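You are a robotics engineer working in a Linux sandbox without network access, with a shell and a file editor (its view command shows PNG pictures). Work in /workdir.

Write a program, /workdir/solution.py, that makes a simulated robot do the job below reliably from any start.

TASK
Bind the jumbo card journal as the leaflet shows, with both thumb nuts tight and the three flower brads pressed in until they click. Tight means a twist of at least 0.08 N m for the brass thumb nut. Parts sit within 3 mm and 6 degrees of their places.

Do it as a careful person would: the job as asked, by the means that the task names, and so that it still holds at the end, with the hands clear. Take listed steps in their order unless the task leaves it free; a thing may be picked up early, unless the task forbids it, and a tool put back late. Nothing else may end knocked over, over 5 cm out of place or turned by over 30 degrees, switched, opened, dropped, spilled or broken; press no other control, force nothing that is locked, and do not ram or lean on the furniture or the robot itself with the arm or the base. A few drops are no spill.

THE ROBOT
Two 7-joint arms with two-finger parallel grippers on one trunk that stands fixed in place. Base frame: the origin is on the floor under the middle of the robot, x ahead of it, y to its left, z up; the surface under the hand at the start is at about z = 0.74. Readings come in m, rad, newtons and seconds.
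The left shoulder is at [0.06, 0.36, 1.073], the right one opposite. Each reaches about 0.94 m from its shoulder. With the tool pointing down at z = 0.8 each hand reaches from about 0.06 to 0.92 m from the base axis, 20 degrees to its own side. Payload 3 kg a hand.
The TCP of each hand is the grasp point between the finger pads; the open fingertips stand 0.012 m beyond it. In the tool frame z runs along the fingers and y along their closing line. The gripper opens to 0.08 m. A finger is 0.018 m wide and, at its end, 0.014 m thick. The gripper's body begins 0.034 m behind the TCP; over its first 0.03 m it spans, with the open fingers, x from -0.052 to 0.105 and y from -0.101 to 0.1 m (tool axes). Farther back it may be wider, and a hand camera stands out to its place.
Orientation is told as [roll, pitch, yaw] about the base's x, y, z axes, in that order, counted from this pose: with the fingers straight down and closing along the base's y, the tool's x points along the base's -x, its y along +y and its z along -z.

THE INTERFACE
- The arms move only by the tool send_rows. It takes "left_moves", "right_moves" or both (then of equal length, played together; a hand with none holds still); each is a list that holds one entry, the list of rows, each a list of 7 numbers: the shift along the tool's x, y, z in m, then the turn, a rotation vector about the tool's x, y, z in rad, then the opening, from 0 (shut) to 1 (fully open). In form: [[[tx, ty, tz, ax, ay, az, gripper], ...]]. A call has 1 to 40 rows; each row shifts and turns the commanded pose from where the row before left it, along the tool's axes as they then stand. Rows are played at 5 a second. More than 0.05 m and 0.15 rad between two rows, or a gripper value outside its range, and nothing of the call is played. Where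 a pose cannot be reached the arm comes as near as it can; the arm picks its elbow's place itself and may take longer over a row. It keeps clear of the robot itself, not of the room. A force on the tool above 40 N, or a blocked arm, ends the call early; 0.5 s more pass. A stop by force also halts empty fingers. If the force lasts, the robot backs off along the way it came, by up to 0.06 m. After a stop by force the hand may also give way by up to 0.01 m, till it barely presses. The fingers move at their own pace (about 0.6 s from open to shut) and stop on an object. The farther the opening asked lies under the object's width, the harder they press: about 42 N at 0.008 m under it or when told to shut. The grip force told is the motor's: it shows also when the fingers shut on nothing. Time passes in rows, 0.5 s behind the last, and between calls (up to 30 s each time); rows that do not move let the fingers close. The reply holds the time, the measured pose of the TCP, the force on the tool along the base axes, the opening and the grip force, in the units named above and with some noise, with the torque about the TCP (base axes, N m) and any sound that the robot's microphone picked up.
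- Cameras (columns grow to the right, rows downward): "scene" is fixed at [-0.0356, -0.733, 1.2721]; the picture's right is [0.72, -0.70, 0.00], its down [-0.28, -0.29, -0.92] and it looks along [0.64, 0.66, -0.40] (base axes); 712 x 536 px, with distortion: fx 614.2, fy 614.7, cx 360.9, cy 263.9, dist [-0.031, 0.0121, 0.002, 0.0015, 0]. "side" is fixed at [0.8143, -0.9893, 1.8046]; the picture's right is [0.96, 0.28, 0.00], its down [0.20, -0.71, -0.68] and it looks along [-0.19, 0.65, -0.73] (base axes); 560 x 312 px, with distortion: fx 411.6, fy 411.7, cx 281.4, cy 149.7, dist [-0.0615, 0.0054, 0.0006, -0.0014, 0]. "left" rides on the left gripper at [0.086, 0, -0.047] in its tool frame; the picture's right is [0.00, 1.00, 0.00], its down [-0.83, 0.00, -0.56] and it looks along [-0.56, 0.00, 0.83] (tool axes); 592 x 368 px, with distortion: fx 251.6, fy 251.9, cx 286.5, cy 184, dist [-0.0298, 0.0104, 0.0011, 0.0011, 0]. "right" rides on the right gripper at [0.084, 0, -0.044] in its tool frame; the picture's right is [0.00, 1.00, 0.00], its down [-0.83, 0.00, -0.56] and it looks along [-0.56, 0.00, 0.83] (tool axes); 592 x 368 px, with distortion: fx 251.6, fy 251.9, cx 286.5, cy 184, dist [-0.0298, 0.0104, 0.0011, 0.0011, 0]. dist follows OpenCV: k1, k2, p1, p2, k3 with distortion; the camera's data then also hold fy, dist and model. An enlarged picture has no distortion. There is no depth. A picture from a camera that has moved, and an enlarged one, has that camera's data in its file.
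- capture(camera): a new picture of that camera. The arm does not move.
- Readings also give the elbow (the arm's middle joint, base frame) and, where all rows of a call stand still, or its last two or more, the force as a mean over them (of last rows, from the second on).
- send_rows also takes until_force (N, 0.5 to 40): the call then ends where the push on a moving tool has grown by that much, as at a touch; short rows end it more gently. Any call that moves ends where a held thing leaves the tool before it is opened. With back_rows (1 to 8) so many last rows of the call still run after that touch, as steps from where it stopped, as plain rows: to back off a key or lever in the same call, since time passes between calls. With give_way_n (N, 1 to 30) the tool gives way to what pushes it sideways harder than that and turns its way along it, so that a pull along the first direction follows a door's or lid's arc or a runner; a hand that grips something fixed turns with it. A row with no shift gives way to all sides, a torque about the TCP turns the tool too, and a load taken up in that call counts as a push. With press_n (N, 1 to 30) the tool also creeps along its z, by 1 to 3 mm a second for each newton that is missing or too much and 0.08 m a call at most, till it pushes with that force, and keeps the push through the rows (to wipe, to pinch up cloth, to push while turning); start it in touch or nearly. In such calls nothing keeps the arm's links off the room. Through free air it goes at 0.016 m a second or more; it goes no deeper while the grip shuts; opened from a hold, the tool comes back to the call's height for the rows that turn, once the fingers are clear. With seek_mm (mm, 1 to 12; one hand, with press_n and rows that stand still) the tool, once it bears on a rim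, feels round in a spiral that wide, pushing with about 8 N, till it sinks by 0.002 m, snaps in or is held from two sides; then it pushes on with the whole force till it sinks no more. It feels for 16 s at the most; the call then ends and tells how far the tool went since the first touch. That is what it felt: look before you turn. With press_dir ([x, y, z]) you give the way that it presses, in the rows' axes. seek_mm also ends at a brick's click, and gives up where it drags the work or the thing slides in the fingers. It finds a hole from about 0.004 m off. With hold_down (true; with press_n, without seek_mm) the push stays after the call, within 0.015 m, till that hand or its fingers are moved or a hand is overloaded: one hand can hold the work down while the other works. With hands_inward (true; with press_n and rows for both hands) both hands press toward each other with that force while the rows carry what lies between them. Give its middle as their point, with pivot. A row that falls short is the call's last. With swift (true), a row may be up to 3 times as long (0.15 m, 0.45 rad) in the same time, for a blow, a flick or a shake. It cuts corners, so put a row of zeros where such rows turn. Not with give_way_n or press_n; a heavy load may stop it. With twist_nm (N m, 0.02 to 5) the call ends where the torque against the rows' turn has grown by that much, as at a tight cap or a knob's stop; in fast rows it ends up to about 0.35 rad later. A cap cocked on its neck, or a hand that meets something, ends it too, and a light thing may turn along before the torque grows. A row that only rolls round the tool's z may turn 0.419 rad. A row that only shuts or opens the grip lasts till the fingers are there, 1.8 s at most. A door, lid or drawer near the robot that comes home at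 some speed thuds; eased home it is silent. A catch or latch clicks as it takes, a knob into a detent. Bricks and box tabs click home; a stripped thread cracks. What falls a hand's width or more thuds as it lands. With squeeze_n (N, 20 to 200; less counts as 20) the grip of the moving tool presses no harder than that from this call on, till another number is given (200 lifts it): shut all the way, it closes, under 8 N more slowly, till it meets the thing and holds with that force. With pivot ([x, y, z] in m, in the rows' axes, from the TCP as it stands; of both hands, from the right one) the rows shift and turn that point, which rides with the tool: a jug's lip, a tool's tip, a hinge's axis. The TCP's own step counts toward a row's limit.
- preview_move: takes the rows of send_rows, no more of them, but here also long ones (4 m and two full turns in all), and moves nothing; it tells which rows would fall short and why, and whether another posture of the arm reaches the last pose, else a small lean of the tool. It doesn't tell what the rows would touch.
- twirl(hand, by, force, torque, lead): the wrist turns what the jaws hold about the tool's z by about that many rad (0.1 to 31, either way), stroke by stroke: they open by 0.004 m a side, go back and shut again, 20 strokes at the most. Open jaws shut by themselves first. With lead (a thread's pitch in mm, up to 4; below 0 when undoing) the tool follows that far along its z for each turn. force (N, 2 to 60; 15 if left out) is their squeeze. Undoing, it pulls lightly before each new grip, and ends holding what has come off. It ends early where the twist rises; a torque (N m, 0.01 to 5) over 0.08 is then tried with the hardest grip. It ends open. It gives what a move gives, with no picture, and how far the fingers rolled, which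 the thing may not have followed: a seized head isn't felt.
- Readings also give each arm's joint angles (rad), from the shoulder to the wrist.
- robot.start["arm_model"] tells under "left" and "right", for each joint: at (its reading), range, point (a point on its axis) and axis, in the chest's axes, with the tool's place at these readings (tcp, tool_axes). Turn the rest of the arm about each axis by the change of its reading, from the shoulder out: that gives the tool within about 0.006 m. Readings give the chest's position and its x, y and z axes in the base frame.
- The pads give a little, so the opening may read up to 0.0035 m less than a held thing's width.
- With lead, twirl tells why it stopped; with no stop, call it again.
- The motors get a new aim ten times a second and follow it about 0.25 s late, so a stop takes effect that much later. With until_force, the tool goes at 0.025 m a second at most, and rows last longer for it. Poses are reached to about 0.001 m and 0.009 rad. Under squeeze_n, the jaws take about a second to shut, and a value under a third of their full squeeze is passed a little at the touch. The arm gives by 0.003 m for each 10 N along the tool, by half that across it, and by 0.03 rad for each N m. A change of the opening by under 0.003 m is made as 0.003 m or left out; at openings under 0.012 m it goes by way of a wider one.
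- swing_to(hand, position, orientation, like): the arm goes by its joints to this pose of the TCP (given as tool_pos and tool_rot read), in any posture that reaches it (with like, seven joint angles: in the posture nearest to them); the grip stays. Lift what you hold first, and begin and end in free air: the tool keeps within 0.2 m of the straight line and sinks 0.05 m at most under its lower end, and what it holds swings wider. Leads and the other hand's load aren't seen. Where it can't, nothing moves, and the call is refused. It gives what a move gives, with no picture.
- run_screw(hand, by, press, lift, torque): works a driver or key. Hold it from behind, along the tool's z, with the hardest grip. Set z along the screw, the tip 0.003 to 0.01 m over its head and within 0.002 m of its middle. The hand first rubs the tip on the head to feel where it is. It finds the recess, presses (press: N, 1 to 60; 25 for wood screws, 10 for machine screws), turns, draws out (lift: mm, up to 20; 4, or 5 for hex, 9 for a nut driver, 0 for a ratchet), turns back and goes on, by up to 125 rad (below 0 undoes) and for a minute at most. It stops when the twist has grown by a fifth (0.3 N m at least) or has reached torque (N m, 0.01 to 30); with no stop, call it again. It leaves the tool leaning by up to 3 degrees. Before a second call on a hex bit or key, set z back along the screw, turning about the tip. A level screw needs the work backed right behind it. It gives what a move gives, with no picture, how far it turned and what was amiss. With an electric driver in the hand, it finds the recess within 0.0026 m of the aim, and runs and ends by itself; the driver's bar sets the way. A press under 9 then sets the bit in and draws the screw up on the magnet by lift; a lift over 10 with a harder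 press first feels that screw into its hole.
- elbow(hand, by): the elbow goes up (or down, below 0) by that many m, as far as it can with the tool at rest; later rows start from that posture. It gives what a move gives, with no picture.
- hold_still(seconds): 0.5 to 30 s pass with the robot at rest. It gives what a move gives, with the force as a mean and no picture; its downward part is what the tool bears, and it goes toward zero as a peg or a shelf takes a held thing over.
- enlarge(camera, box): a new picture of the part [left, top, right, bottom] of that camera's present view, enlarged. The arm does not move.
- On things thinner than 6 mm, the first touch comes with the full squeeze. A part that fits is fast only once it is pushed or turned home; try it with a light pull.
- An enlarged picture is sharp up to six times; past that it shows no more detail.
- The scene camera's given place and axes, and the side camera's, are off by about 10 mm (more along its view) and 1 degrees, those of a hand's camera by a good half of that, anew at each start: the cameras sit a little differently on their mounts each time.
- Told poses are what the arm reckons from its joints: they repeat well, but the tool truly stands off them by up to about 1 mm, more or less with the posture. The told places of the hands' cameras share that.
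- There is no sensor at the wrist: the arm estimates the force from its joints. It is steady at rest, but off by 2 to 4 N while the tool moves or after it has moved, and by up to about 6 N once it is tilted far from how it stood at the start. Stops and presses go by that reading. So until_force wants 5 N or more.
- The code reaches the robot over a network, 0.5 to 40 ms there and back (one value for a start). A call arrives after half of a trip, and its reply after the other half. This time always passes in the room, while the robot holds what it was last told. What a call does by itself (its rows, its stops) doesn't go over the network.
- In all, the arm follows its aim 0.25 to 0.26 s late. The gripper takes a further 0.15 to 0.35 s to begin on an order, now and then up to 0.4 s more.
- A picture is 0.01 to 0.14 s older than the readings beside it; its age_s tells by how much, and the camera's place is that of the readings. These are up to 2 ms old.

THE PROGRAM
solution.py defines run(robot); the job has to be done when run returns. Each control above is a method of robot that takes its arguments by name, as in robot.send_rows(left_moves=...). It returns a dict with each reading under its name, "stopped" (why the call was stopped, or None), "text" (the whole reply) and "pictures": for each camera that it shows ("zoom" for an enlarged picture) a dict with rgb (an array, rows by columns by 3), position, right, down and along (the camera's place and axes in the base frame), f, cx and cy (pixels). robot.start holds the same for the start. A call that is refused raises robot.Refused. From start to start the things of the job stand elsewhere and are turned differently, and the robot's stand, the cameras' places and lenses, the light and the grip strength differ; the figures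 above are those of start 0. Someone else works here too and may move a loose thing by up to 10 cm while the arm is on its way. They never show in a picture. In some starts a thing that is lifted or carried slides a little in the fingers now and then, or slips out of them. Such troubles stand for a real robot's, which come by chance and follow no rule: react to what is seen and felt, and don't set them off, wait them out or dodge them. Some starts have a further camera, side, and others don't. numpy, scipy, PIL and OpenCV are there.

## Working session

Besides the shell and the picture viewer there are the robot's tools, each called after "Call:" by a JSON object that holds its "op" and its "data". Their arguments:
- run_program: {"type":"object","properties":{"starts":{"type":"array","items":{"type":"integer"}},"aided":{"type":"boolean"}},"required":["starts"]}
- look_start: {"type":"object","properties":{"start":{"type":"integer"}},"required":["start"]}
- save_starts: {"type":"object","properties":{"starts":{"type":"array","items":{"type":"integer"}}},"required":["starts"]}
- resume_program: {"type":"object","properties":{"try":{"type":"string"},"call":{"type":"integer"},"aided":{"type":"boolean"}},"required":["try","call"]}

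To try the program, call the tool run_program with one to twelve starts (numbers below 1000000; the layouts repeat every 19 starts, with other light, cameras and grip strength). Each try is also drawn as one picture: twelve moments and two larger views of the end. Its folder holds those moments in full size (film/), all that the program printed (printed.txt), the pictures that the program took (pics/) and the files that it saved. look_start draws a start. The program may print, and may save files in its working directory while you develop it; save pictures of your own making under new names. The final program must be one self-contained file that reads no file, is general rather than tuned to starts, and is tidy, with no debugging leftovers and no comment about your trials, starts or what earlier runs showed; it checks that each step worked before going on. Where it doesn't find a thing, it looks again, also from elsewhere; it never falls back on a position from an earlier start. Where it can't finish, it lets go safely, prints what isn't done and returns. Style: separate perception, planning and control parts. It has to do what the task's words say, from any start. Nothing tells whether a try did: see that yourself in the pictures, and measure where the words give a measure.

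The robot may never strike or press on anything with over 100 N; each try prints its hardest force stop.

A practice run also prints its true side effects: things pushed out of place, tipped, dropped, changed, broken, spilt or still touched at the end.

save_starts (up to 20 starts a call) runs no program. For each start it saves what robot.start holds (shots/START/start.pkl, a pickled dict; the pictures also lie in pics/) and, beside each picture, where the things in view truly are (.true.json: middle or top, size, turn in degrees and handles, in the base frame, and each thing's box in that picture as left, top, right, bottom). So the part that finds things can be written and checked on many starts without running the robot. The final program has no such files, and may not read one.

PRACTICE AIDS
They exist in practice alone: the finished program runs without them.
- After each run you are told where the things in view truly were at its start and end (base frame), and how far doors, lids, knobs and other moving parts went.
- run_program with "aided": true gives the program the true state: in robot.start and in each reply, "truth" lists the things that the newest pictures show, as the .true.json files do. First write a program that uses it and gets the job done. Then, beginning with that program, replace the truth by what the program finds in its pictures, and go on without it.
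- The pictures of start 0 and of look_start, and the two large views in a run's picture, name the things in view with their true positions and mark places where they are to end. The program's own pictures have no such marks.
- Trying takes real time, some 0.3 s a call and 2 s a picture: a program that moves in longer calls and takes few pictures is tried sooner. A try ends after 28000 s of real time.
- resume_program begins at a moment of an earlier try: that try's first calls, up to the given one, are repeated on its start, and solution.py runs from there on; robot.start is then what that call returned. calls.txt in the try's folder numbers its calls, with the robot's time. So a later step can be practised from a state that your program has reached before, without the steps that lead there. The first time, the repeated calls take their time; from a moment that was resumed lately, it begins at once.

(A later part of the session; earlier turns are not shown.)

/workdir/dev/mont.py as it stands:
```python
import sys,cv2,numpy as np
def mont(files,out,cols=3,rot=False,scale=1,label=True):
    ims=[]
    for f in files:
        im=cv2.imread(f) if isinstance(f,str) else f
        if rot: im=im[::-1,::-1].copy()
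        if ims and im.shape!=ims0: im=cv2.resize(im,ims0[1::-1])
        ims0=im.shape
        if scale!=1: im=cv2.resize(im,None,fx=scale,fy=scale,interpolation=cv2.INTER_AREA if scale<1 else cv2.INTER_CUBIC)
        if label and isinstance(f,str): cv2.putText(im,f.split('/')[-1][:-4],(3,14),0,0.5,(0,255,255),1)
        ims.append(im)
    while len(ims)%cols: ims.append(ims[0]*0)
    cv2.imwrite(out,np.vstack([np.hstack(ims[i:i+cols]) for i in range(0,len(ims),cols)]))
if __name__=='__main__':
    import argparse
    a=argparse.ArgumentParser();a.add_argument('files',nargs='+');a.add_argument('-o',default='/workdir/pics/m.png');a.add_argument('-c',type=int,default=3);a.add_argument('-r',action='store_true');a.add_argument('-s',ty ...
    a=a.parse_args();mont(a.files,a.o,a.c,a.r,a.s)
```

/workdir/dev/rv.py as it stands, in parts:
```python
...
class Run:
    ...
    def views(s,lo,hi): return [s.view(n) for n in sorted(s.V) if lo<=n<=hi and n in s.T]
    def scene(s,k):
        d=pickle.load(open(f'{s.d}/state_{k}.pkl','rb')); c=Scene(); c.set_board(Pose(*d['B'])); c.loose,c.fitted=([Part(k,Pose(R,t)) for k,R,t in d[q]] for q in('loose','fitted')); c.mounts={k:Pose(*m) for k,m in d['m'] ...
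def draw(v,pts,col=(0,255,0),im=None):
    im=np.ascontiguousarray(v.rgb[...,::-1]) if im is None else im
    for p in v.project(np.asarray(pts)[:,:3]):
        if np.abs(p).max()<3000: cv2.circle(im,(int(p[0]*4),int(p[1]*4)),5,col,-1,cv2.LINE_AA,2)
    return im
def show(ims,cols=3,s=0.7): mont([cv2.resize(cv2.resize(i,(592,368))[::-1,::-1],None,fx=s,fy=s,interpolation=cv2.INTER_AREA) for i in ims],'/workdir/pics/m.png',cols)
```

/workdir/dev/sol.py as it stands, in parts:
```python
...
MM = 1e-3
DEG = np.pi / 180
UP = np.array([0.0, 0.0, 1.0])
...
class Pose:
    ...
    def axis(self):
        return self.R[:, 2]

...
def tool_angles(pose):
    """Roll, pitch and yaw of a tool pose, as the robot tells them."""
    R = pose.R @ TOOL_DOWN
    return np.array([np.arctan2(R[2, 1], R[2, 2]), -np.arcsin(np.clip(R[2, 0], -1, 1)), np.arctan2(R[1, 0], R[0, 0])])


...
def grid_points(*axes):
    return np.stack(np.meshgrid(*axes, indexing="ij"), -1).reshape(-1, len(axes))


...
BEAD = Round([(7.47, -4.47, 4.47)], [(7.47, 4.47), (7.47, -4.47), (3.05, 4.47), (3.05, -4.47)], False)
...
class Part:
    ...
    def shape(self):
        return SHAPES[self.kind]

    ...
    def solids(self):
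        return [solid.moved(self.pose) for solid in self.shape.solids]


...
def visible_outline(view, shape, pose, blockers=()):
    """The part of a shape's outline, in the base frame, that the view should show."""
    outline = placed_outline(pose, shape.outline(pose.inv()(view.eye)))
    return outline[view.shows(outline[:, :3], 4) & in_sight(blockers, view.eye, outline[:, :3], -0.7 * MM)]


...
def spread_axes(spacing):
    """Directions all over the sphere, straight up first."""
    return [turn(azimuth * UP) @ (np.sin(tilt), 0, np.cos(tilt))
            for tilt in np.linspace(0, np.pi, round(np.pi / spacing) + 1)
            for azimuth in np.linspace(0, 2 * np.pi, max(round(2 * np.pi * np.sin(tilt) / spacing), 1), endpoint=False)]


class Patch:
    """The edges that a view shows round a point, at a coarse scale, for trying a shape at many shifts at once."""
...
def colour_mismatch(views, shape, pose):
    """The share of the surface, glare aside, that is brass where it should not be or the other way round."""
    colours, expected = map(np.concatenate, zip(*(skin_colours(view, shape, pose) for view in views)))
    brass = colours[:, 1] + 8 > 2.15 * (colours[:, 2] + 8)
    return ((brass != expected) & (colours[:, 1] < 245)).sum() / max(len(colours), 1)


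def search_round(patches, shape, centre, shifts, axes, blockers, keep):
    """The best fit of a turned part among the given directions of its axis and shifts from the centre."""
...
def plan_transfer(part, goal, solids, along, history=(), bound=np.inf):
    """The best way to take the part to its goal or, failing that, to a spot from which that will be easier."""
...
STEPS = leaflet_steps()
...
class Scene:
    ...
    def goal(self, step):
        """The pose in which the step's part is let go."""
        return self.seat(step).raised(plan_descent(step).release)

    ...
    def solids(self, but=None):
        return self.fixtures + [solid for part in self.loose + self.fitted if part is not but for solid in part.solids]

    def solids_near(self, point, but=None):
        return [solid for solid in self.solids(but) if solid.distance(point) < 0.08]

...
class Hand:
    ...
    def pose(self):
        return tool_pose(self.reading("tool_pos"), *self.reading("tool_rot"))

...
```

```bash
cd /workdir && for s in 38 31 37 54; do echo == $s; awk '$1>1' runs/016_start$s/truth.txt | grep -E "white|brown" | awk '{k=$1; if(k!=p){n++}; p=k; print}' | head -0; done; cat src/22_survey.py src/24_parts.py
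```

```text
== 38
== 31
== 37
== 54
# ----------------------------------------------------------------------------
# Perception: the whole table from above
# ----------------------------------------------------------------------------

PLAN_CORNER = np.array([0.26, -0.70])
PLAN_SIZE = (800, 1400)
PLAN_Z = BOARD_Z + 0.002
OVERHEAD = np.array([0.6, 0.0, 3.0])
DIRECTIONS = 8


def plan_cells(points):
    """Row and column of points in the plan, which has a cell for each square millimetre of the table."""
    return (np.asarray(points)[..., :2] - PLAN_CORNER) / MM


def plan_point(cell, z=PLAN_Z):
    return np.r_[PLAN_CORNER + MM * np.asarray(cell), z]


def peak(image):
    return np.array(np.unravel_index(np.argmax(image), image.shape))


def edge_maps(colours, full_contrast):
    """For each direction of the normal, counted from the columns' axis, how clear an edge each pixel shows (0 to 1)."""
    across, down = (cv2.Scharr(colours, cv2.CV_32F, dx, 1 - dx) / 16 for dx in (1, 0))
    xx, xy, yy = (np.einsum("ijk,ijk->ij", a, b) for a, b in ((across, across), (across, down), (down, down)))
    clear = np.clip(1.25 * np.sqrt(xx + yy) / full_contrast - 0.25, 0, 1) / (xx + yy + 1e-9) ** 4
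    normals = np.float32([(np.cos(a), np.sin(a)) for a in np.arange(DIRECTIONS) * np.pi / DIRECTIONS])
    return np.array([clear * np.square(np.square(c * c * xx + 2 * c * s * xy + s * s * yy)) for c, s in normals])


def widened(maps, width):
    return np.array([cv2.dilate(layer, cv2.getStructuringElement(cv2.MORPH_ELLIPSE, (width, width))) for layer in maps])


def direction_of(normals):
    return np.round(np.arctan2(normals[:, 1], normals[:, 0]) * DIRECTIONS / np.pi).astype(int) % DIRECTIONS


def shifted_matches(maps, cells, normals, reach):
    """How well edges (cells as row and column, normals as column and row) match the maps, for each shift within reach."""
    windows = np.lib.stride_tricks.sliding_window_view(maps, (2 * reach + 1,) * 2, axis=(1, 2))
    rows, columns = np.clip(np.round(cells).astype(int) - reach, 0, np.array(windows.shape[1:3]) - 1).T
    return windows[direction_of(normals), rows, columns].mean(0)


def rectified(views):
    """Log colours of the plan against the table's grey, from views that share an eye, and which cells they show."""
    cells = np.float32([(300, 500), (300, 900), (600, 500), (600, 900)])
    total, weights = np.zeros(PLAN_SIZE + (3,), np.float32), np.zeros(PLAN_SIZE, np.float32)
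    for view in views:
        usable = np.pad(np.ones(np.subtract(view.rgb.shape[:2], 2), np.uint8), 1)
        for finger in view.fingers:
            cv2.fillConvexPoly(usable, cv2.convexHull(np.int32(view.project(finger.surface(1.0)))), 0)
        feather = np.clip(cv2.distanceTransform(usable, cv2.DIST_L1, 3) - 2, 0, 40)
        warp = cv2.getPerspectiveTransform(np.float32(view.project([plan_point(cell) for cell in cells])), cells[:, ::-1].copy())
        weight = cv2.warpPerspective(feather, warp, PLAN_SIZE[::-1])
        total += weight[..., None] * cv2.warpPerspective(np.log(view.smooth + 8), warp, PLAN_SIZE[::-1])
        weights += weight
    colours, shown = total / np.maximum(weights, 1e-6)[..., None], weights > 0
    samples = colours[::4, ::4][shown[::4, ::4]]
    warmth = samples[:, 0] - samples[:, 2]
    return colours - np.median(samples[np.abs(warmth - np.percentile(warmth, 25)) < 0.08], axis=0), shown


def roundness(maps):
    """For each cell, how fully it is enclosed by edges at the distance of a small part's rim."""
    maps = widened(maps, 3)
    angles = np.arange(2 * DIRECTIONS) * np.pi / DIRECTIONS
    rings = [sum(np.roll(maps[k % DIRECTIONS], (-round(radius * np.sin(a)), -round(radius * np.cos(a))), (0, 1))
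                 for k, a in enumerate(angles)) for radius in (6, 7.5, 9, 11)]
    return cv2.GaussianBlur(np.max(rings, axis=0) / len(angles), (0, 0), 0.7)


class Plan:
    """The table from above, put together from groups of views; each cell comes from the eye most nearly over it."""

    def __init__(self, groups):
        self.views = [view for views in groups for view in views]
        self.colours = np.zeros(PLAN_SIZE + (3,), np.float32)
        self.edges = np.zeros((DIRECTIONS,) + PLAN_SIZE, np.float32)
        self.roundness = np.zeros(PLAN_SIZE, np.float32)
        self.eyes = np.full(PLAN_SIZE + (3,), OVERHEAD, np.float32)
        nearest = np.full(PLAN_SIZE, np.inf)
        rows, columns = np.indices(PLAN_SIZE, sparse=True)
        for views in groups:
            colours, shown = rectified(views)
            row, column = plan_cells(views[0].eye)
            distance = np.hypot(rows - row, columns - column)
            taken = (distance < nearest) & (cv2.erode(np.uint8(shown), np.ones((25, 25))) > 0)
            edges = edge_maps(colours, 0.22)
            np.copyto(nearest, distance, where=taken)
            np.copyto(self.colours, colours, where=taken[..., None])
            np.copyto(self.eyes, views[0].eye, where=taken[..., None])
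            np.copyto(self.edges, edges, where=taken)
            np.copyto(self.roundness, roundness(edges), where=taken)
        self.edges = widened(self.edges, 3)

    def views_of(self, points):
        return [view for view in self.views if view.in_frame(view.project(points)).any()]

    def at_height(self, point, z):
        """Where a thing that the plan shows at this point is, if it is at height z."""
        eye = self.eyes[tuple(np.clip(np.int32(plan_cells(point)), 0, np.subtract(PLAN_SIZE, 1)))]
        return eye + (point - eye) * (z - eye[2]) / (point[2] - eye[2])

    def match(self, outline, centre, yaws, reach):
        """The level pose, near the centre, in which an outline best matches the plan's edges."""
        found = []
        for yaw in yaws:
            placed = placed_outline(flat_pose(centre, yaw), outline)
            matches = shifted_matches(self.edges, plan_cells(placed), placed[:, 3:5] * (1, -1), reach)
            found.append((matches.max(), flat_pose(centre + MM * np.r_[peak(matches) - reach, 0], yaw)))
        return max(found, key=lambda item: item[0])[1]

    def find_board(self):
        warmth = np.clip((self.colours[::4, ::4, 0] - self.colours[::4, ::4, 2] - 0.2) / 0.1, -1, 1)
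        found = []
        for yaw in np.arange(-60, 61, 3) * DEG:
            template = np.zeros((211, 211), np.float32)
            corners = BOARD.moved(flat_pose((0, 0, 0), yaw)).surface(1.0)
            cv2.fillConvexPoly(template, cv2.convexHull(np.int32(105.5 + corners[:, 1::-1] / (4 * MM))), 1)
            cover = cv2.filter2D(warmth, -1, template, borderType=cv2.BORDER_CONSTANT)
            found.append((cover.max(), yaw, plan_point(4 * peak(cover), BOARD_Z)))
        _, yaw, centre = max(found, key=lambda item: item[0])
        outline = np.vstack([rectangle_edge(-150, 150, -370, 370, 0, 60), rectangle_edge(-73.5, 73.5, -62.5, 62.5, 0, 30)])
        return self.match(outline, centre, yaw + np.arange(-4, 4.1, 0.2) * DEG, 25)

    def find_card(self, kind, hiding):
        """The fit of a page or of the front cover; what lies under the hiding solids is left out."""
        shape = SHAPES[kind]
        hue = self.colours[::4, ::4, ::2] - self.colours[::4, ::4, 1:2]
        alike = np.float32(np.linalg.norm(hue - CARD_HUES[kind], axis=-1) < 0.4 * np.linalg.norm(CARD_HUES[kind]))
        cells = np.argwhere(alike)
        points = np.column_stack([PLAN_CORNER + 4 * MM * cells, np.full(len(cells), BOARD_Z)])
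        alike[tuple(cells.T)] = in_sight(hiding, OVERHEAD, points, 0.01)
        share = cv2.GaussianBlur(alike, (0, 0), 10)
        fits = []
        for _ in range(3):
            cell = peak(share)
            cv2.circle(share, (int(cell[1]), int(cell[0])), 15, 0, -1)
            pose = self.match(shape.marks[shape.marks[:, 2] == 0], plan_point(4 * cell), np.arange(0, 360, 2) * DEG, 45)
            views = self.views_of(pose(shape.points))
            for z in PLAN_Z + MM * np.array([0, 8, -10, -5]):
                fit = Fit(Pose(pose.R, self.at_height(pose.t, z)), 0, 0)
                for reach in (5 * MM, 3 * MM):
                    fit = refine(views, shape, fit.pose, reach, [0.01] * 3 + [0.15] * 3, slack=MM)
                if fit.support > 0.8:
                    return fit
                fits.append(fit)
        return max(fits, key=lambda fit: fit.support)

    def find_spots(self, solids):
        """Places on the solids that look like small parts, each with its roundness."""
        rest, spots = self.roundness.copy(), []
        heights = np.arange(0.83, TABLE_Z, -MM)
        while rest.max() > 0.5:
            cell = peak(rest)
            ray = np.array([self.at_height(plan_point(cell), z) for z in heights])
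            landed = clearance(solids, ray[:, None] - 7 * MM * UP, MM) <= 0
            if landed.any():
                spots.append((ray[np.argmax(landed)], float(rest.max())))
            cv2.circle(rest, (int(cell[1]), int(cell[0])), 13, 0, -1)
        return spots


# ----------------------------------------------------------------------------
# Perception: small parts from close by
# ----------------------------------------------------------------------------

PATCH_SCALE = 1.5 / MM
PATCH_HALF = 60


def spread_axes(spacing):
    """Directions all over the sphere, straight up first."""
    return [turn(azimuth * UP) @ (np.sin(tilt), 0, np.cos(tilt))
            for tilt in np.linspace(0, np.pi, round(np.pi / spacing) + 1)
            for azimuth in np.linspace(0, 2 * np.pi, max(round(2 * np.pi * np.sin(tilt) / spacing), 1), endpoint=False)]


class Patch:
    """The edges that a view shows round a point, at a coarse scale, for trying a shape at many shifts at once."""

    def __init__(self, view, centre, shifts):
        self.view, self.middle = view, view.project(centre)
        self.zoom = PATCH_SCALE / view.scale_at(centre)
        pixels = self.middle + (np.indices((2 * PATCH_HALF + 1,) * 2).T - PATCH_HALF) / self.zoom
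        blurred = cv2.GaussianBlur(view.smooth, (0, 0), 0.4 / self.zoom)
        colours = cv2.remap(blurred, np.float32(pixels), None, cv2.INTER_LINEAR, borderMode=cv2.BORDER_REPLICATE)
        edges = edge_maps(np.log(colours + 15), 0.3)
        self.edges = 0.5 * (edges + widened(edges, 3))
        cells = np.round((view.project(centre + shifts) - self.middle) * self.zoom).astype(int)
        self.reach = min(np.abs(cells).max(), PATCH_HALF - 20)
        self.columns, self.rows = (np.clip(cells, -self.reach, self.reach) + self.reach).T

    def matches(self, shape, pose):
        """The number of outline points that lie on edges at each shift, and the number tried."""
        outline = placed_outline(pose, shape.outline(pose.inv()(self.view.eye)))
        pixels, normals = self.view.project_outline(outline)
        cells = ((pixels - self.middle) * self.zoom + PATCH_HALF)[:, ::-1]
        return len(cells) * shifted_matches(self.edges, cells, normals, self.reach)[self.rows, self.columns], len(cells)


def skin_colours(view, shape, pose):
    """The colours on the visible surface of a turned part, and whether each should be brass."""
    seen = in_sight(shape.solids, pose.inv()(view.eye), shape.skin) & view.shows(pose(shape.skin))
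    return view.colours(pose(0.9 * shape.skin))[seen], shape.brass[seen]


def colour_mismatch(views, shape, pose):
    """The share of the surface, glare aside, that is brass where it should not be or the other way round."""
    colours, expected = map(np.concatenate, zip(*(skin_colours(view, shape, pose) for view in views)))
    brass = colours[:, 1] + 8 > 2.15 * (colours[:, 2] + 8)
    return ((brass != expected) & (colours[:, 1] < 245)).sum() / max(len(colours), 1)


def search_round(patches, shape, centre, shifts, axes, blockers, keep):
    """The best fit of a turned part among the given directions of its axis and shifts from the centre."""
    views = [patch.view for patch in patches]
    rough = []
    for axis in axes:
        pose = Pose(frame_about(axis), centre)
        hits, counts = zip(*(patch.matches(shape, pose) for patch in patches))
        share = sum(hits) / sum(counts)
        rough.append(Fit(pose.shifted(shifts[share.argmax()]), share.max(), sum(counts)))

    def judged(fits):
        fits = [fit._replace(support=fit.support - 0.5 * colour_mismatch(views, shape, fit.pose)) for fit in fits]
        return sorted(fits, key=lambda fit: -fit.support)

    rough = judged(sorted(rough, key=lambda fit: -fit.support)[:4 * keep])[:keep]
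    return judged([refine(views, shape, fit.pose, 1.5 * MM, [0.002] * 3 + [0.2] * 3, blockers, 0.5 * MM) for fit in rough])[0]


def kind_of(views, shape, pose):
    if shape is not BEAD:
        return "nut" if shape is NUT else "brad"
    brightness = np.concatenate([skin_colours(view, shape, pose)[0][:, 1] / np.median(view.smooth[::8, ::8, 1]) for view in views])
    return "white bead" if np.percentile(brightness, 65) > 0.85 else "brown bead"


def recognise(views, centre, blockers):
    """The bead, nut or brad that the views show near the centre, if any."""
    shifts = MM * grid_points(np.arange(-11, 12), np.arange(-11, 12), np.arange(-12, 13))
    patches = [Patch(view, centre, shifts) for view in views]
    found = []
    for axes, keep, convincing in (([UP], 1, 0.85), (spread_axes(18 * DEG), 5, GOOD_SUPPORT)):
        for shape in (BEAD, BRAD, NUT):
            tried = [axis for axis in axes if axis[2] > -0.01 or not shape.reversible]
            fit = search_round(patches, shape, centre, shifts, tried, blockers, keep)
            found.append((fit.support * min(fit.count / (30 * len(views)), 1), shape, fit.pose))
        support, shape, pose = max(found, key=lambda item: item[0])
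        if support > convincing:
            return Part(kind_of(views, shape, pose), pose)
    return None
```

```bash
cd /workdir; cat dev/rv.py dev/pic.py; python3 dev/pic.py runs/016_start38 62-71 -s 0.6; cp pics/m.png pics/a.png; python3 dev/pic.py runs/016_start31 130-139 282-290 -s 0.6; cp pics/m.png pics/b.png;  python3 dev/pic.py runs/016_start54 646-656 -s 0.6; cp pics/m.png pics/c.png; python3 -c "
import cv2,numpy as np
ims=[cv2.imread(f'pics/{k}.png') for k in 'abc']; w=max(i.shape[1] for i in ims)
cv2.imwrite('pics/m.png',np.vstack([np.pad(i,((0,0),(0,w-i.shape[1]),(0,0))) for i in ims])); print([i.shape for i in ims])"
```

```text
"""load views and scenes of a logged run"""
import sys,pickle,glob; sys.path.insert(0,'/workdir/dev')
from sol import *
from pic import table
from mont import mont
class Run:
    def __init__(s,name):
        s.d=glob.glob('/workdir/runs/'+name)[0]; s.T,s.calls=table(s.d); s.V=pickle.load(open(s.d+'/views.pkl','rb'))
    def view(s,n):
        f,c,R,t,mR,mt,gap=s.V[n]; v=View(dict(rgb=cv2.imread(s.T[n])[...,::-1],f=f,cx=c[0],cy=c[1]),Pose(R,t),Pose(mR,mt),gap); v.n=n; return v
    def views(s,lo,hi): return [s.view(n) for n in sorted(s.V) if lo<=n<=hi and n in s.T]
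    def scene(s,k):
        d=pickle.load(open(f'{s.d}/state_{k}.pkl','rb')); c=Scene(); c.set_board(Pose(*d['B'])); c.loose,c.fitted=([Part(k,Pose(R,t)) for k,R,t in d[q]] for q in('loose','fitted')); c.mounts={k:Pose(*m) for k,m in d['m'].items()}; return c
def draw(v,pts,col=(0,255,0),im=None):
    im=np.ascontiguousarray(v.rgb[...,::-1]) if im is None else im
    for p in v.project(np.asarray(pts)[:,:3]):
        if np.abs(p).max()<3000: cv2.circle(im,(int(p[0]*4),int(p[1]*4)),5,col,-1,cv2.LINE_AA,2)
    return im
def show(ims,cols=3,s=0.7): mont([cv2.resize(cv2.resize(i,(592,368))[::-1,::-1],None,fx=s,fy=s,interpolation=cv2.INTER_AREA) for i in ims],'/workdir/pics/m.png',cols)
"""usage: pic.py RUNDIR call [call ...] [-c cols] [-s scale]: montage of the pictures taken at those calls -> pics/m.png"""
import sys,glob,argparse,cv2,os
sys.path.insert(0,'/workdir/dev'); from mont import mont
def table(run):
    calls=[int(l.split()[0]) for l in open(run+'/calls.txt') if l.split() and l.split()[0].isdigit() and l.split()[-1] in('enlarge','capture')]
    pics=sorted((f for f in glob.glob(run+'/pics/*.png') if not os.path.basename(f).startswith('000_')),key=lambda f:int(os.path.basename(f).split('_')[0]))
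    return dict(zip(calls[::-1],pics[::-1])),calls
if __name__=='__main__':
    a=argparse.ArgumentParser();a.add_argument('run');a.add_argument('calls',nargs='+');a.add_argument('-c',type=int,default=3);a.add_argument('-s',type=float,default=0.75);a.add_argument('-b',type=int,default=0)
    a=a.parse_args(); run=glob.glob('/workdir/runs/'+a.run)[0]; T,calls=table(run); ims=[]; want=[]
    for c in a.calls:
        if '-' in c: lo,hi=map(int,c.split('-')); want+=[k for k in calls if lo+a.b<=k<=hi+a.b]
        else: want.append(int(c)+a.b)
    for c in want:
        im=cv2.resize(cv2.imread(T[c])[::-1,::-1],(592,368)); im=cv2.resize(im,None,fx=a.s,fy=a.s,interpolation=cv2.INTER_AREA); cv2.putText(im,str(c-a.b),(3,14),0,0.5,(0,255,255),1); ims.append(im)
    mont(ims,'/workdir/pics/m.png',a.c)
[(258, 1242, 3), (258, 1242, 3), (258, 1242, 3)]Traceback (most recent call last):
  File "/workdir/dev/pic.py", line 10, in <module>
    a=a.parse_args(); run=glob.glob('/workdir/runs/'+a.run)[0]; T,calls=table(run); ims=[]; want=[]
                          ~~~~~~~~~~~~~~~~~~~~~~~~~~~~~~~~~^^^
IndexError: list index out of range
Traceback (most recent call last):
  File "/workdir/dev/pic.py", line 10, in <module>
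    a=a.parse_args(); run=glob.glob('/workdir/runs/'+a.run)[0]; T,calls=table(run); ims=[]; want=[]
                          ~~~~~~~~~~~~~~~~~~~~~~~~~~~~~~~~~^^^
IndexError: list index out of range
Traceback (most recent call last):
  File "/workdir/dev/pic.py", line 10, in <module>
    a=a.parse_args(); run=glob.glob('/workdir/runs/'+a.run)[0]; T,calls=table(run); ims=[]; want=[]
                          ~~~~~~~~~~~~~~~~~~~~~~~~~~~~~~~~~^^^
IndexError: list index out of range
```

View /workdir/pics/m.png

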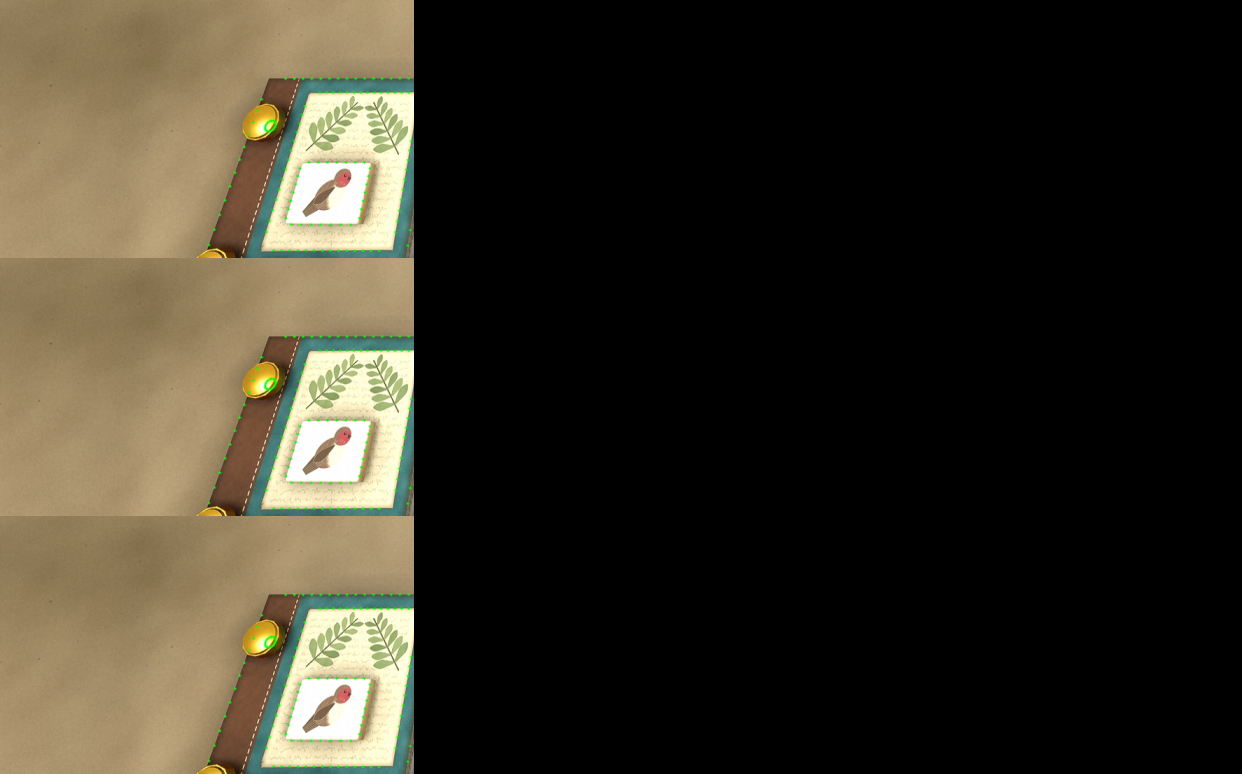

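```bash
cd /workdir && cat src/20_views.py src/26_fits.py
```

```text
# ----------------------------------------------------------------------------
# Perception: pictures and model fitting
# ----------------------------------------------------------------------------

def nominal_mount():
    sin, cos = np.sin(CAMERA_TILT), np.cos(CAMERA_TILT)
    return Pose(np.array([[0, 1, 0], [-cos, 0, -sin], [-sin, 0, cos]]).T, CAMERA_PLACE)


class View:
    """An undistorted picture from a hand camera, with the poses of the tool and of the camera."""

    def __init__(self, picture, tool, mount, gap):
        self.rgb = np.ascontiguousarray(picture["rgb"][..., :3])
        self.smooth = cv2.GaussianBlur(self.rgb.astype(np.float32), (0, 0), 0.9)
        self.f = float(picture["f"])
        self.centre = np.array([picture["cx"], picture["cy"]], float)
        self.tool, self.camera = tool, tool @ mount
        self.fingers = [solid.moved(tool) for solid in finger_solids(gap)]

    @property
    def eye(self):
        return self.camera.t

    def project(self, points):
        q = (np.asarray(points, float) - self.eye) @ self.camera.R
        return self.centre + self.f * q[..., :2] / np.maximum(q[..., 2:], 1e-3)

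    def rays(self, pixels):
        x = (np.asarray(pixels, float) - self.centre) / self.f
        return unit(np.concatenate([x, np.ones_like(x[..., :1])], -1) @ self.camera.R.T)

    def on_plane(self, pixels, z):
        rays = self.rays(pixels)
        return self.eye + rays * (z - self.eye[2]) / np.minimum(rays[..., 2:], -1e-3)

    def scale_at(self, point):
        """Pixels per metre at that point."""
        return self.f / max((point - self.eye) @ self.camera.axis, 1e-3)

    def in_frame(self, pixels, margin=2):
        size = np.array(self.rgb.shape[1::-1])
        return np.all((pixels >= margin) & (pixels <= size - 1 - margin), axis=-1)

    def shows(self, points, margin=2):
        """Whether each point is in the picture and not behind a finger."""
        return self.in_frame(self.project(points), margin) & in_sight(self.fingers, self.eye, points, 0.3 * MM)

    def sample(self, pixels, method=cv2.INTER_LINEAR):
        pixels = np.asarray(pixels, np.float32)
        table = pixels if pixels.ndim == 3 else pixels.reshape(1, -1, 2)
        colours = cv2.remap(self.smooth, table, None, method, borderMode=cv2.BORDER_REPLICATE)
        return colours.reshape(pixels.shape[:-1] + (3,))

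    def colours(self, points):
        return self.sample(self.project(points))

    def project_outline(self, outline):
        """Pixels of an outline's points and the normals of its edges in the picture."""
        pixels = self.project(outline[:, :3])
        along = unit(self.project(outline[:, :3] + 1e-4 * outline[:, 3:6]) - pixels)
        return pixels, np.column_stack([along[:, 1], -along[:, 0]])


def find_edges(view, pixels, normals, reach):
    """Offset along each normal of the best colour edge within reach (pixels), and its contrast."""
    step = 0.5 if reach < 8 else 1.0
    steps = np.arange(-np.ceil(reach) - 2, np.ceil(reach) + 2.01, step)
    profile = np.sqrt(np.maximum(view.sample(pixels[:, None] + steps[:, None] * normals[:, None], cv2.INTER_CUBIC), 0) + 30)
    span = int(round(1 / step))
    slope = np.linalg.norm(profile[:, 2 * span:] - profile[:, :-2 * span], axis=-1)
    steps = steps[span + 1:-span - 1]
    before, here, after = slope[:, :-2], slope[:, 1:-1], slope[:, 2:]
    merit = np.where((here >= before) & (here >= after), np.sqrt(here) * (1 - 0.45 * (steps / (reach + 1)) ** 2), 0)
    rows, best = np.arange(len(pixels)), merit.argmax(1)
    b, h, a = before[rows, best], here[rows, best], after[rows, best]
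    offset = steps[best] + step * np.clip(0.5 * (b - a) / np.minimum(b - 2 * h + a, -1e-6), -1, 1)
    return offset, np.where(merit[rows, best] > 0, h, 0)


def visible_outline(view, shape, pose, blockers=()):
    """The part of a shape's outline, in the base frame, that the view should show."""
    outline = placed_outline(pose, shape.outline(pose.inv()(view.eye)))
    return outline[view.shows(outline[:, :3], 4) & in_sight(blockers, view.eye, outline[:, :3], -0.7 * MM)]


Fit = namedtuple("Fit", "pose support count")
GOOD_SUPPORT = 0.7


def refine(views, shape, pose, reach, spread, blockers=(), slack=0.25 * MM):
    """Move a shape until its outline lies on the edges in the views.

    reach is how far from the outline edges are sought at first. spread tells how far the pose is expected to shift
    along and to turn about the base axes, slack how far each view may be off by itself.
    The result's support is the share of the outline that ends on an edge.
    """
    stiffness = np.diag(1 / np.r_[spread, np.full(2 * len(views), slack + 1e-6)] ** 2)
    moved = np.zeros(len(stiffness))
    hits = count = 0
    for reach in np.r_[reach, np.geomspace(reach, 0.25 * MM, 6), 0.25 * MM]:
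        normal_matrix, gradient = stiffness.copy(), -stiffness @ moved
        hits = count = 0
        for index, view in enumerate(views):
            outline = visible_outline(view, shape, pose, blockers)
            if len(outline) == 0:
                continue
            unknowns = np.r_[0:6, 6 + 2 * index, 7 + 2 * index]
            pixels, normals = view.project_outline(outline)
            scale = view.scale_at(outline[:, :3].mean(0))
            reach_px = max(2.5, reach * scale)
            offset, contrast = find_edges(view, pixels + scale * moved[unknowns[6:]], normals, reach_px)
            q = (outline[:, :3] - view.eye) @ view.camera.R
            slope = np.column_stack([normals, -(normals * q[:, :2]).sum(1) / q[:, 2]]) * (view.f / q[:, 2:])
            slope = slope @ view.camera.R.T
            jacobian = np.hstack([slope, np.cross(outline[:, :3] - pose.t, slope), scale * normals])
            clear = np.clip((contrast - 0.15) / 0.35, 0, 1)
            weight = 0.3 * clear / (1 + (offset / (0.35 * reach_px)) ** 2) ** 2
            normal_matrix[np.ix_(unknowns, unknowns)] += jacobian.T @ (jacobian * weight[:, None])
            gradient[unknowns] += jacobian.T @ (weight * offset)
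            hits += (clear * (np.abs(offset) < max(1.2, 0.25 * MM * scale))).sum()
            count += len(offset)
        step = np.linalg.solve(normal_matrix, gradient)
        moved += step
        pose = Pose(turn(step[3:6]) @ pose.R, pose.t + step[:3])
    return Fit(pose, hits / max(count, 1), count)


def pad_corners(side):
    return PAD_OUTLINE * [1, side, 1] + [0, side * FULL_GAP / 2, 0]


class OpenPads:
    """The edges of the open finger pads that the hand's own camera sees."""

    @staticmethod
    def outline(_eye):
        edges = ((1, 16), (3, 10), (5, 2), (8, 3), (9, 3), (10, 6), (11, 3), (13, 9), (14, 10), (15, 10))
        return np.vstack([line_edge(corners[i], corners[(i + 1) % len(corners)], count, 0.15)
                          for corners in (pad_corners(-1), pad_corners(1)) for i, count in edges])


class PadView(View):
    """A picture of one open finger, taken as if the camera sat exactly on its mount."""

    def __init__(self, picture, side):
        super().__init__(picture, Pose(), nominal_mount(), FULL_GAP)
        self.side, self.fingers = side, []

    def pad_ray(self):
        """The ray to the middle of the dark pad, and how well its silhouette matched."""
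        corners = pad_corners(self.side)
        middle = self.project(corners.mean(0))
        darkness = cv2.resize(-np.sqrt(self.smooth.max(-1)), None, fx=0.25, fy=0.25, interpolation=cv2.INTER_AREA)
        darkness = cv2.copyMakeBorder(darkness, 45, 45, 45, 45, cv2.BORDER_REPLICATE)
        found = []
        for size in (0.82, 0.9, 1.0, 1.1, 1.22):
            shape = np.zeros((91, 91), np.float32)
            cv2.fillPoly(shape, [np.int32(16 * (45 + size * (self.project(corners) - middle) / 4))], 1, shift=4)
            _, match, _, place = cv2.minMaxLoc(cv2.matchTemplate(darkness, shape, cv2.TM_CCOEFF_NORMED))
            found.append((match, place))
        match, place = max(found)
        return self.rays(4 * np.array(place) + 1.5), match


def calibrate_mount(views):
    """The camera's true pose in the tool frame, from pictures of the hand's own open fingers."""
    lhs, rhs = np.zeros((3, 3)), np.zeros(3)
    for side in (-1, 1):
        ray, _ = max((view.pad_ray() for view in views if view.side == side), key=lambda found: found[1])
        across = np.eye(3) - np.outer(ray, ray)
        lhs += across
        rhs += across @ (CAMERA_PLACE - pad_corners(side).mean(0))

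    fit = refine(views, OpenPads(), Pose(t=np.linalg.solve(lhs, rhs)), 1.6 * MM, [0.01] * 3 + [0.008] * 3, slack=0)
    return fit._replace(pose=fit.pose.inv() @ nominal_mount())


# ----------------------------------------------------------------------------
# Perception: things whose poses are roughly known
# ----------------------------------------------------------------------------

FAIR_SUPPORT = 0.55


def best_fit(views, shape, guesses, reach, spread, blockers=(), slack=0.0, enough=0.8):
    """Refine one guess after the other until a fit has enough support, and give the best."""
    best = None
    for guess in guesses:
        fit = refine(views, shape, guess, reach, spread, blockers, slack)
        fit = refine(views, shape, fit.pose, reach / 3, spread, blockers, slack)
        if best is None or fit.support > best.support:
            best = fit
        if best.support >= enough:
            break
    return best


def nearest_first(*ranges):
    return sorted(grid_points(*ranges), key=np.linalg.norm)


def fit_lying_card(views, part, blockers, other_guesses=()):
    """The pose of a card from close views, starting from a rough one."""
    guesses = [part.pose.turned(5 * DEG * np.array([x, y, 0]), part.pose.t).raised(5 * MM * z)
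               for x, y, z in nearest_first(*[(-1, 0, 1)] * 3)]
    return best_fit(views, part.shape, [*other_guesses, *guesses], 4 * MM, [0.005] * 3 + [0.1] * 3, blockers, 0.5 * MM, 0.75)


def fit_below(view, part, blockers):
    """The pose of a resting part from the hand that is about to take it."""
    return best_fit([view], part.shape, [part.pose], 2.5 * MM, [0.002, 0.002, 0.0004] + [0.02] * 3, blockers)


def fit_in_hand(views, shape, held):
    """The pose of a part in the tool frame; it may have slid along the pads and turned between them."""
    size = np.linalg.norm(shape.points, axis=1).max()
    guesses = (held.turned((0, spin * 4 * MM / size, 0), held(shape.handle.pose.t)).shifted(2.5 * MM * np.array([x, 0, z]))
               for x, z, spin in nearest_first(range(-3, 4), range(-2, 3), range(-2, 3)))
    return best_fit(views, shape, guesses, 1.8 * MM, [0.002, 0.0005, 0.002, 0.03, 0.12, 0.02],
                    enough=0.75 if isinstance(shape, Card) else 0.88)


def fit_landmark(views, shape, point, blockers):
    """The place of a post's tip or of a hole."""
    guesses = [Pose(t=point + 2 * MM * shift) for shift in nearest_first(range(-3, 4), range(-3, 4), (-1, 0, 1))]
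    return best_fit(views, shape, guesses, 2 * MM, [0.003] * 3 + [1e-4] * 3, blockers, 0.1 * MM, GOOD_SUPPORT)


def fit_on_seat(views, shape, seat, blockers):
    """The pose of a part that may sit higher or lower on its post or in its hole; a hole may have shifted with the cover."""
    aside = (-2, 0, 2) if shape is BRAD else (0,)
    guesses = [seat.shifted(MM * shift) for shift in nearest_first(aside, aside, (-1.9, 0, 1.9, 3.8))]
    return best_fit(views, shape, guesses, 2 * MM, [0.0004, 0.0004, 0.003] + [0.03] * 3, blockers)


def features(view):
    """The pixels and descriptors of a view's distinctive points."""
    found, descriptors = cv2.SIFT_create(contrastThreshold=0.02).detectAndCompute(view.rgb, None)
    return np.reshape([point.pt for point in found], (-1, 2)), descriptors if found else np.zeros((0, 128), np.float32)


class Likeness:
    """The print on a card's face, by which the card is known again however it has come to lie."""

    def __init__(self, views, part):
        self.shape, self.prints = part.shape, []
        for view in views:
            pixels, descriptors = features(view)
            eye, rays = part.pose.inv()(view.eye), view.rays(pixels) @ part.pose.R
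            points = eye - rays * eye[2] / rays[:, 2:]
            kept = (self.shape.sheet.distance(points) < MM) & in_sight([self.shape.handle], eye, points, MM)
            self.prints.append((points[kept], descriptors[kept]))
        self.colours = self.face_colours(views, part.pose)

    def face_colours(self, views, pose):
        """Log colours over the face as the view sees them that shows most of it; not a number where it is hidden."""
        points = pose(0.9 * self.shape.points[np.abs(self.shape.points[:, 2]) < 1e-6])
        view = max(views, key=lambda view: view.shows(points).sum())
        return np.where(view.shows(points)[:, None], np.log(view.colours(points) + 8), np.nan)

    def has_hue(self, view, pose):
        change = self.face_colours([view], pose) - self.colours
        change = change[np.isfinite(change[:, 0])]
        return len(change) > 0 and np.ptp(change.mean(0)) < 0.3

    def poses_in(self, view):
        """The poses that the print gives in a view, each with the number of points that agree on it."""
        pixels, descriptors = features(view)
        pairs = [np.r_[points[best.queryIdx], (pixels[best.trainIdx] - view.centre) / view.f]
                 for points, known in self.prints if min(len(known), len(descriptors)) > 1
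                 for best, second in cv2.BFMatcher().knnMatch(known, descriptors, 2) if best.distance < 0.85 * second.distance]
        if len(pairs) < 8:
            return []
        pairs = np.array(pairs)
        _, agree = cv2.findHomography(pairs[:, :2], pairs[:, 3:], cv2.RANSAC, 3 / view.f, maxIters=20000)
        pairs = pairs[agree.ravel() > 0]
        count = len(np.unique(pairs[:, 3:], axis=0))
        if count < 8:
            return []
        _, turns, shifts, _ = cv2.solvePnPGeneric(pairs[:, :3].copy(), pairs[:, 3:].copy(), np.eye(3), None, flags=cv2.SOLVEPNP_IPPE)
        poses = [view.camera @ Pose(turn(rotvec), shift.ravel()) for rotvec, shift in zip(turns, shifts)]
        return [(count, pose) for pose in poses if abs(pose.t[2] - BOARD_Z) < 0.1 and self.has_hue(view, pose)]

    def guesses(self, views):
        found = [item for view in views for item in self.poses_in(view)]
        return [pose for _, pose in sorted(found, key=lambda item: -item[0])[:4]]
```

```bash
cd /workdir && cat > dev/e_rec.py <<'EOF'
from rv import *
import sol
ims=[]
for name,lo,hi,c,k in (('016_start38',62,71,(0.731,0.214,0.757),0),('016_start31',130,139,(0.67,-0.067,0.757),0),('016_start31',282,290,(0.786,0.382,0.757),0),('016_start54',646,656,(0.659,0.139,0.78),10)):
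    r=Run(name); sc=r.scene(k); vs=r.views(lo,hi)[-3:]; c=np.array(c)
    sc.loose=[p for p in sc.loose if np.linalg.norm(p.pose.t-c)>0.013]
    shifts = MM * grid_points(np.arange(-11, 12), np.arange(-11, 12), np.arange(-12, 13))
    patches=[Patch(v,c,shifts) for v in vs]
    for axes,keep in (([UP],1),([a for a in spread_axes(18*DEG) if a[2]>-0.01],5)):
        f=search_round(patches,BEAD,c,shifts,axes,sc.solids_near(c),keep); print(name,f.pose.t.round(4),f.pose.axis.round(2),round(f.support,2),f.count,colour_mismatch(vs,BEAD,f.pose))
    ims+=[draw(v,visible_outline(v,BEAD,f.pose,sc.solids_near(c))) for v in vs]
show(ims,3,0.65)
EOF
dev/py dev/e_rec.py
```

```text
016_start38 [0.732 0.223 0.746] [0.01 0.   1.  ] 1.0 4 0.0
016_start38 [0.73   0.2229 0.7527] [ 0.97 -0.    0.23] 0.76 158 0.0
016_start31 [ 0.6791 -0.0557  0.7693] [ 0.03 -0.01  1.  ] 0.09 247 0.0
016_start31 [ 0.6741 -0.0585  0.7669] [0.38 0.56 0.74] 0.12 259 0.0
016_start31 [0.788  0.3741 0.747 ] [0.04 0.02 1.  ] 0.55 167 0.0
016_start31 [0.7829 0.389  0.7501] [0.77 0.26 0.58] 0.67 143 0.0
016_start54 [0.659  0.1301 0.7801] [ 0.02 -0.    1.  ] 0.68 217 0.0
016_start54 [0.6618 0.128  0.7769] [0.96 0.   0.27] 0.72 60 0.0
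```

View /workdir/pics/m.png

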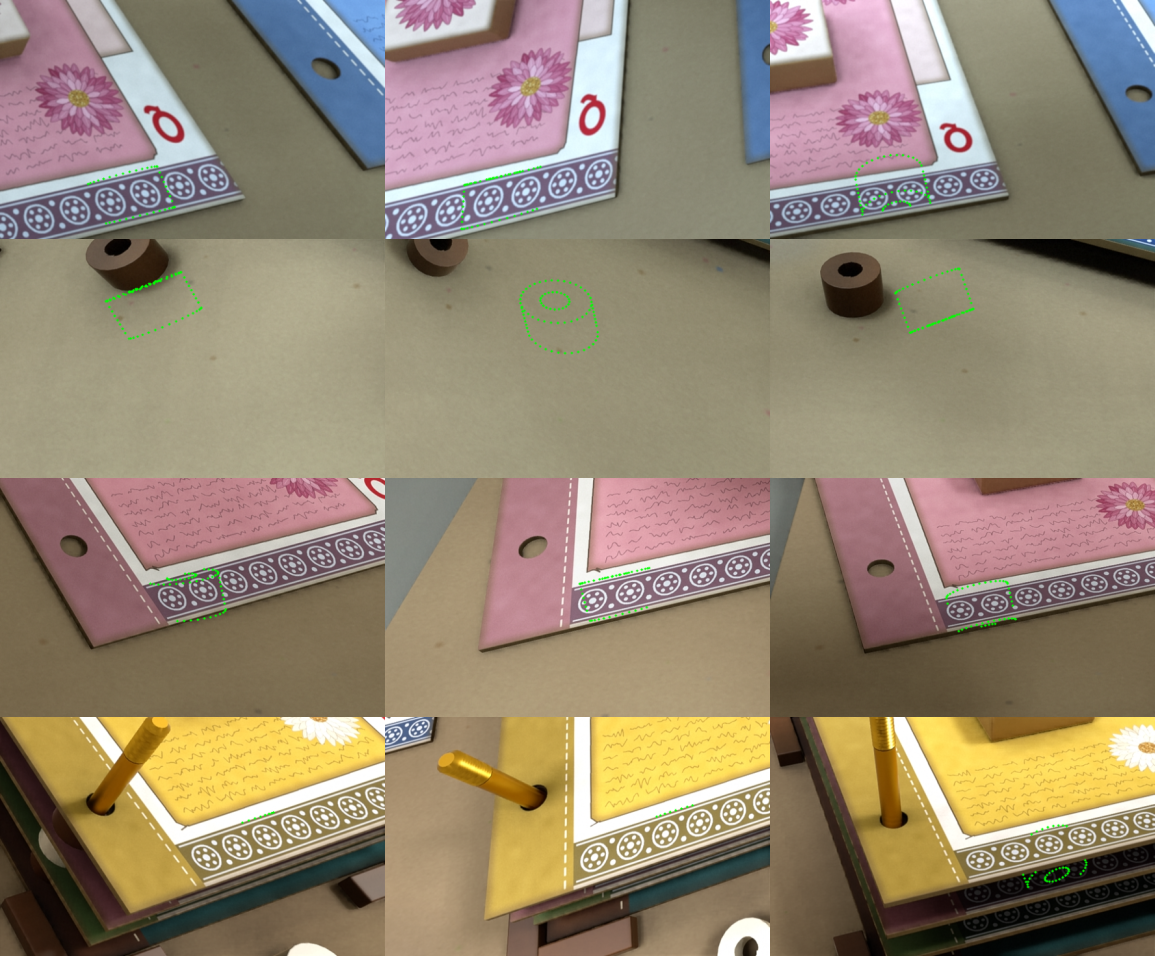

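```bash
cd /workdir && cat > dev/e_37.py <<'EOF'
from rv import *
import time
r=Run('016_start37')
for k in (0,3,6,9,12,13):
    sc=r.scene(k); p=min(sc.loose,key=lambda p:np.linalg.norm(p.pose.t-(0.84,-0.104,0.754)))
    t0=time.time(); t=plan_transfer(p,sc.goal(STEPS[k]),sc.solids(p),sc.board.R[:,0])
    print(k,sc.board.t,t and (t.final,t.grasp.side,(tool_angles(t.grasp.tool)/DEG).round(),round(t.cost,1),t.grasp.held.t.round(4)),round(time.time()-t0,1))
print([(q.kind,q.pose.t.round(3).tolist()) for q in sc.loose])
EOF
dev/py dev/e_37.py; grep -vE "mark|below|shut" runs/016_start45/log.txt | awk '/STEP 12/{f=1} f' | grep -E "STEP|try|MISHAP|found|SURVEY|#|press|straight" | grep -v twirl | cut -c1-135 | sed -E 's/ t[0-9]+ w[0-9.]+//g'
```

```text
0 [ 0.71476793 -0.03057453  0.75      ] (True, -1, array([ -0.,  21., 135.]), np.float64(7.1), array([0.002, 0.   , 0.012])) 7.1
3 [ 0.71476793 -0.03057453  0.75      ] (True, -1, array([ -0.,  21., 135.]), np.float64(7.1), array([0.002, 0.   , 0.012])) 8.5
6 [ 0.71476793 -0.03057453  0.75      ] (True, -1, array([ -0.,  21., 135.]), np.float64(7.1), array([0.002, 0.   , 0.012])) 8.8
9 [ 0.71476793 -0.03057453  0.75      ] None 9.4
12 [ 0.71476793 -0.03057453  0.75      ] None 11.2
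13 [ 0.71476793 -0.03057453  0.75      ] None 11.1
[('front cover', [0.789, -0.18, 0.76]), ('brad', [0.531, -0.03, 0.749]), ('brown bead', [0.84, -0.104, 0.754]), ('brad', [0.558, -0.11, 0.748]), ('brad', [0.554, -0.23, 0.749]), ('nut', [0.706, -0.275, 0.757]), ('nut', [0.841, -0.299, 0.756])]
STEP 12 brown bead @1044
 try [0.569, -0.463, 0.744] 0.7 R final [-1, 0, 60] [0, 0, 30] c0.8 @1044
   # 1062 send_rows {'squeeze_n': 35.0} {'stopped': 'stopped in row 1 (right hand): the force on the tool passed its limit at 40 N (the
   # 1063 send_rows {} {'stopped': 'stopped in row 3 (right hand): the held thing left the tool; the commanded pose is now the measured
  MISHAP it slipped out of the fingers @1063
 found brown bead [0.569, -0.464, 0.745] 0.8 @1075
 try [0.569, -0.464, 0.745] 0.8 R final [-1, 0, 90] [0, 0, 30] c0.9 @1075
   # 1092 send_rows {} {'stopped': 'stopped in row 8 (right hand): the held thing left the tool; the commanded pose is now the measured
  MISHAP the hand was stopped on its way @1092 [0.67, -0.83, -0.18] [-0.3, 0.0, 0.9] [-0.014, 0.578, 0.227, 1.941, -0.209, 
  MISHAP it slipped out of the fingers @1092
 found None [0.669, -0.232, 0.754] None @1105
SURVEY @1105
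 found brown bead [0.641, -0.3, 0.754] 0.8 @1154
 try [0.641, -0.3, 0.754] 0.8 R final [-1, 0, 75] [0, 0, 30] c0.8 @1154
STEP 13 brown bead @1183
 try [0.447, -0.404, 0.744] 0.7 R final [0, 0, 30] [0, 1, 30] c0.8 @1183
   # 1198 send_rows {} {'stopped': 'stopped in row 5 (right hand): the held thing left the tool; the commanded pose is now the measured
  MISHAP it slipped out of the fingers @1198
 found brown bead [0.447, -0.405, 0.744] 0.5 @1209
 try [0.447, -0.405, 0.744] 0.5 R final [0, 0, 0] [0, 1, 30] c0.6 @1209
STEP 14 front cover @1239
 try [0.788, -0.23, 0.761] 0.6 R final [0, 0, 0] [0, 1, 0] c1.3 @1248
STEP 15 nut @1284
SURVEY @1284
 found None [0.88, -0.371, 0.747] None @1331
 found None [0.829, -0.462, 0.747] None @1342
 found None [0.582, -0.041, 0.757] None @1353
 found None [0.649, -0.14, 0.762] None @1365
 found None [0.583, -0.055, 0.757] None @1375
 found None [0.733, -0.193, 0.765] None @1384
 found None [0.733, -0.27, 0.765] None @1395
 found brad [0.649, -0.321, 0.759] 0.6 @1405
SURVEY @1405
 found None [0.881, -0.37, 0.747] None @1455
 found nut [0.827, -0.46, 0.749] 30.8 @1466
 found None [0.65, -0.142, 0.759] None @1476
 found None [0.584, -0.043, 0.757] None @1487
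 found None [0.585, -0.058, 0.757] None @1496
 found None [0.735, -0.273, 0.765] None @1505
 found None [0.737, -0.195, 0.765] None @1516
 found brown bead [0.66, -0.053, 0.774] 31.5 @1525
 found None [0.725, -0.1, 0.821] None @1535
 found None [0.754, -0.077, 0.812] None @1545
SURVEY @1545
 found None [0.88, -0.373, 0.747] None @1595
 found None [0.823, -0.452, 0.761] None @1604
 found None [0.878, -0.359, 0.747] None @1614
 found None [0.581, -0.039, 0.757] None @1623
 found None [0.734, -0.191, 0.765] None @1635
 found None [0.582, -0.052, 0.757] None @1647
 found None [0.651, -0.139, 0.762] None @1658
 found None [0.582, -0.067, 0.757] None @1669
 try [0.827, -0.46, 0.749] 30.8 R stage [0, 7, 103] [0, 38, 40] c5.7 @1669
 found nut [0.49, -0.0, 0.747] 0.4 @1692
 try [0.49, -0.0, 0.747] 0.4 R final [0, 0, 75] [0, 0, 30] c0.2 @1692
STEP 16 nut @1744
SURVEY @1744
 found nut [0.876, -0.369, 0.749] 23.3 @1792
 try [0.876, -0.369, 0.749] 23.3 R stage [0, 21, -170] [0, 44, 40] c6.0 @1792
 found nut [0.49, -0.0, 0.746] 0.5 @1815
 try [0.49, -0.0, 0.746] 0.5 R final [0, 0, 75] [0, 0, 30] c0.2 @1815
STEP 17 brad @1867
 try [0.58, -0.181, 0.759] 0.3 R final [0, 0, 60] [0, 0, 45] c0.2 @1867
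   # 1898 send_rows {'until_force': 31.0} {'heard': 'snap'}
  press [0.11, 0.74, 5.43] 10.5
STEP 18 brad @1899
 try [0.612, -0.235, 0.759] 0.6 R final [0, 0, 45] [0, 0, 45] c0.6 @1899
   # 1929 send_rows {'until_force': 31.0} {'heard': 'snap'}
  press [0.48, 0.05, 5.08] 8.2
STEP 19 brad @1930
 try [0.649, -0.321, 0.759] 0.5 R final [0, 0, 45] [0, 0, 60] c0.3 @1930
   # 1959 send_rows {'until_force': 31.0} {'heard': 'snap'}
  press [0.64, -0.23, 3.87] 8.6
  straighten [2.4, 0.27, 0.0] 0.125 @1970
```

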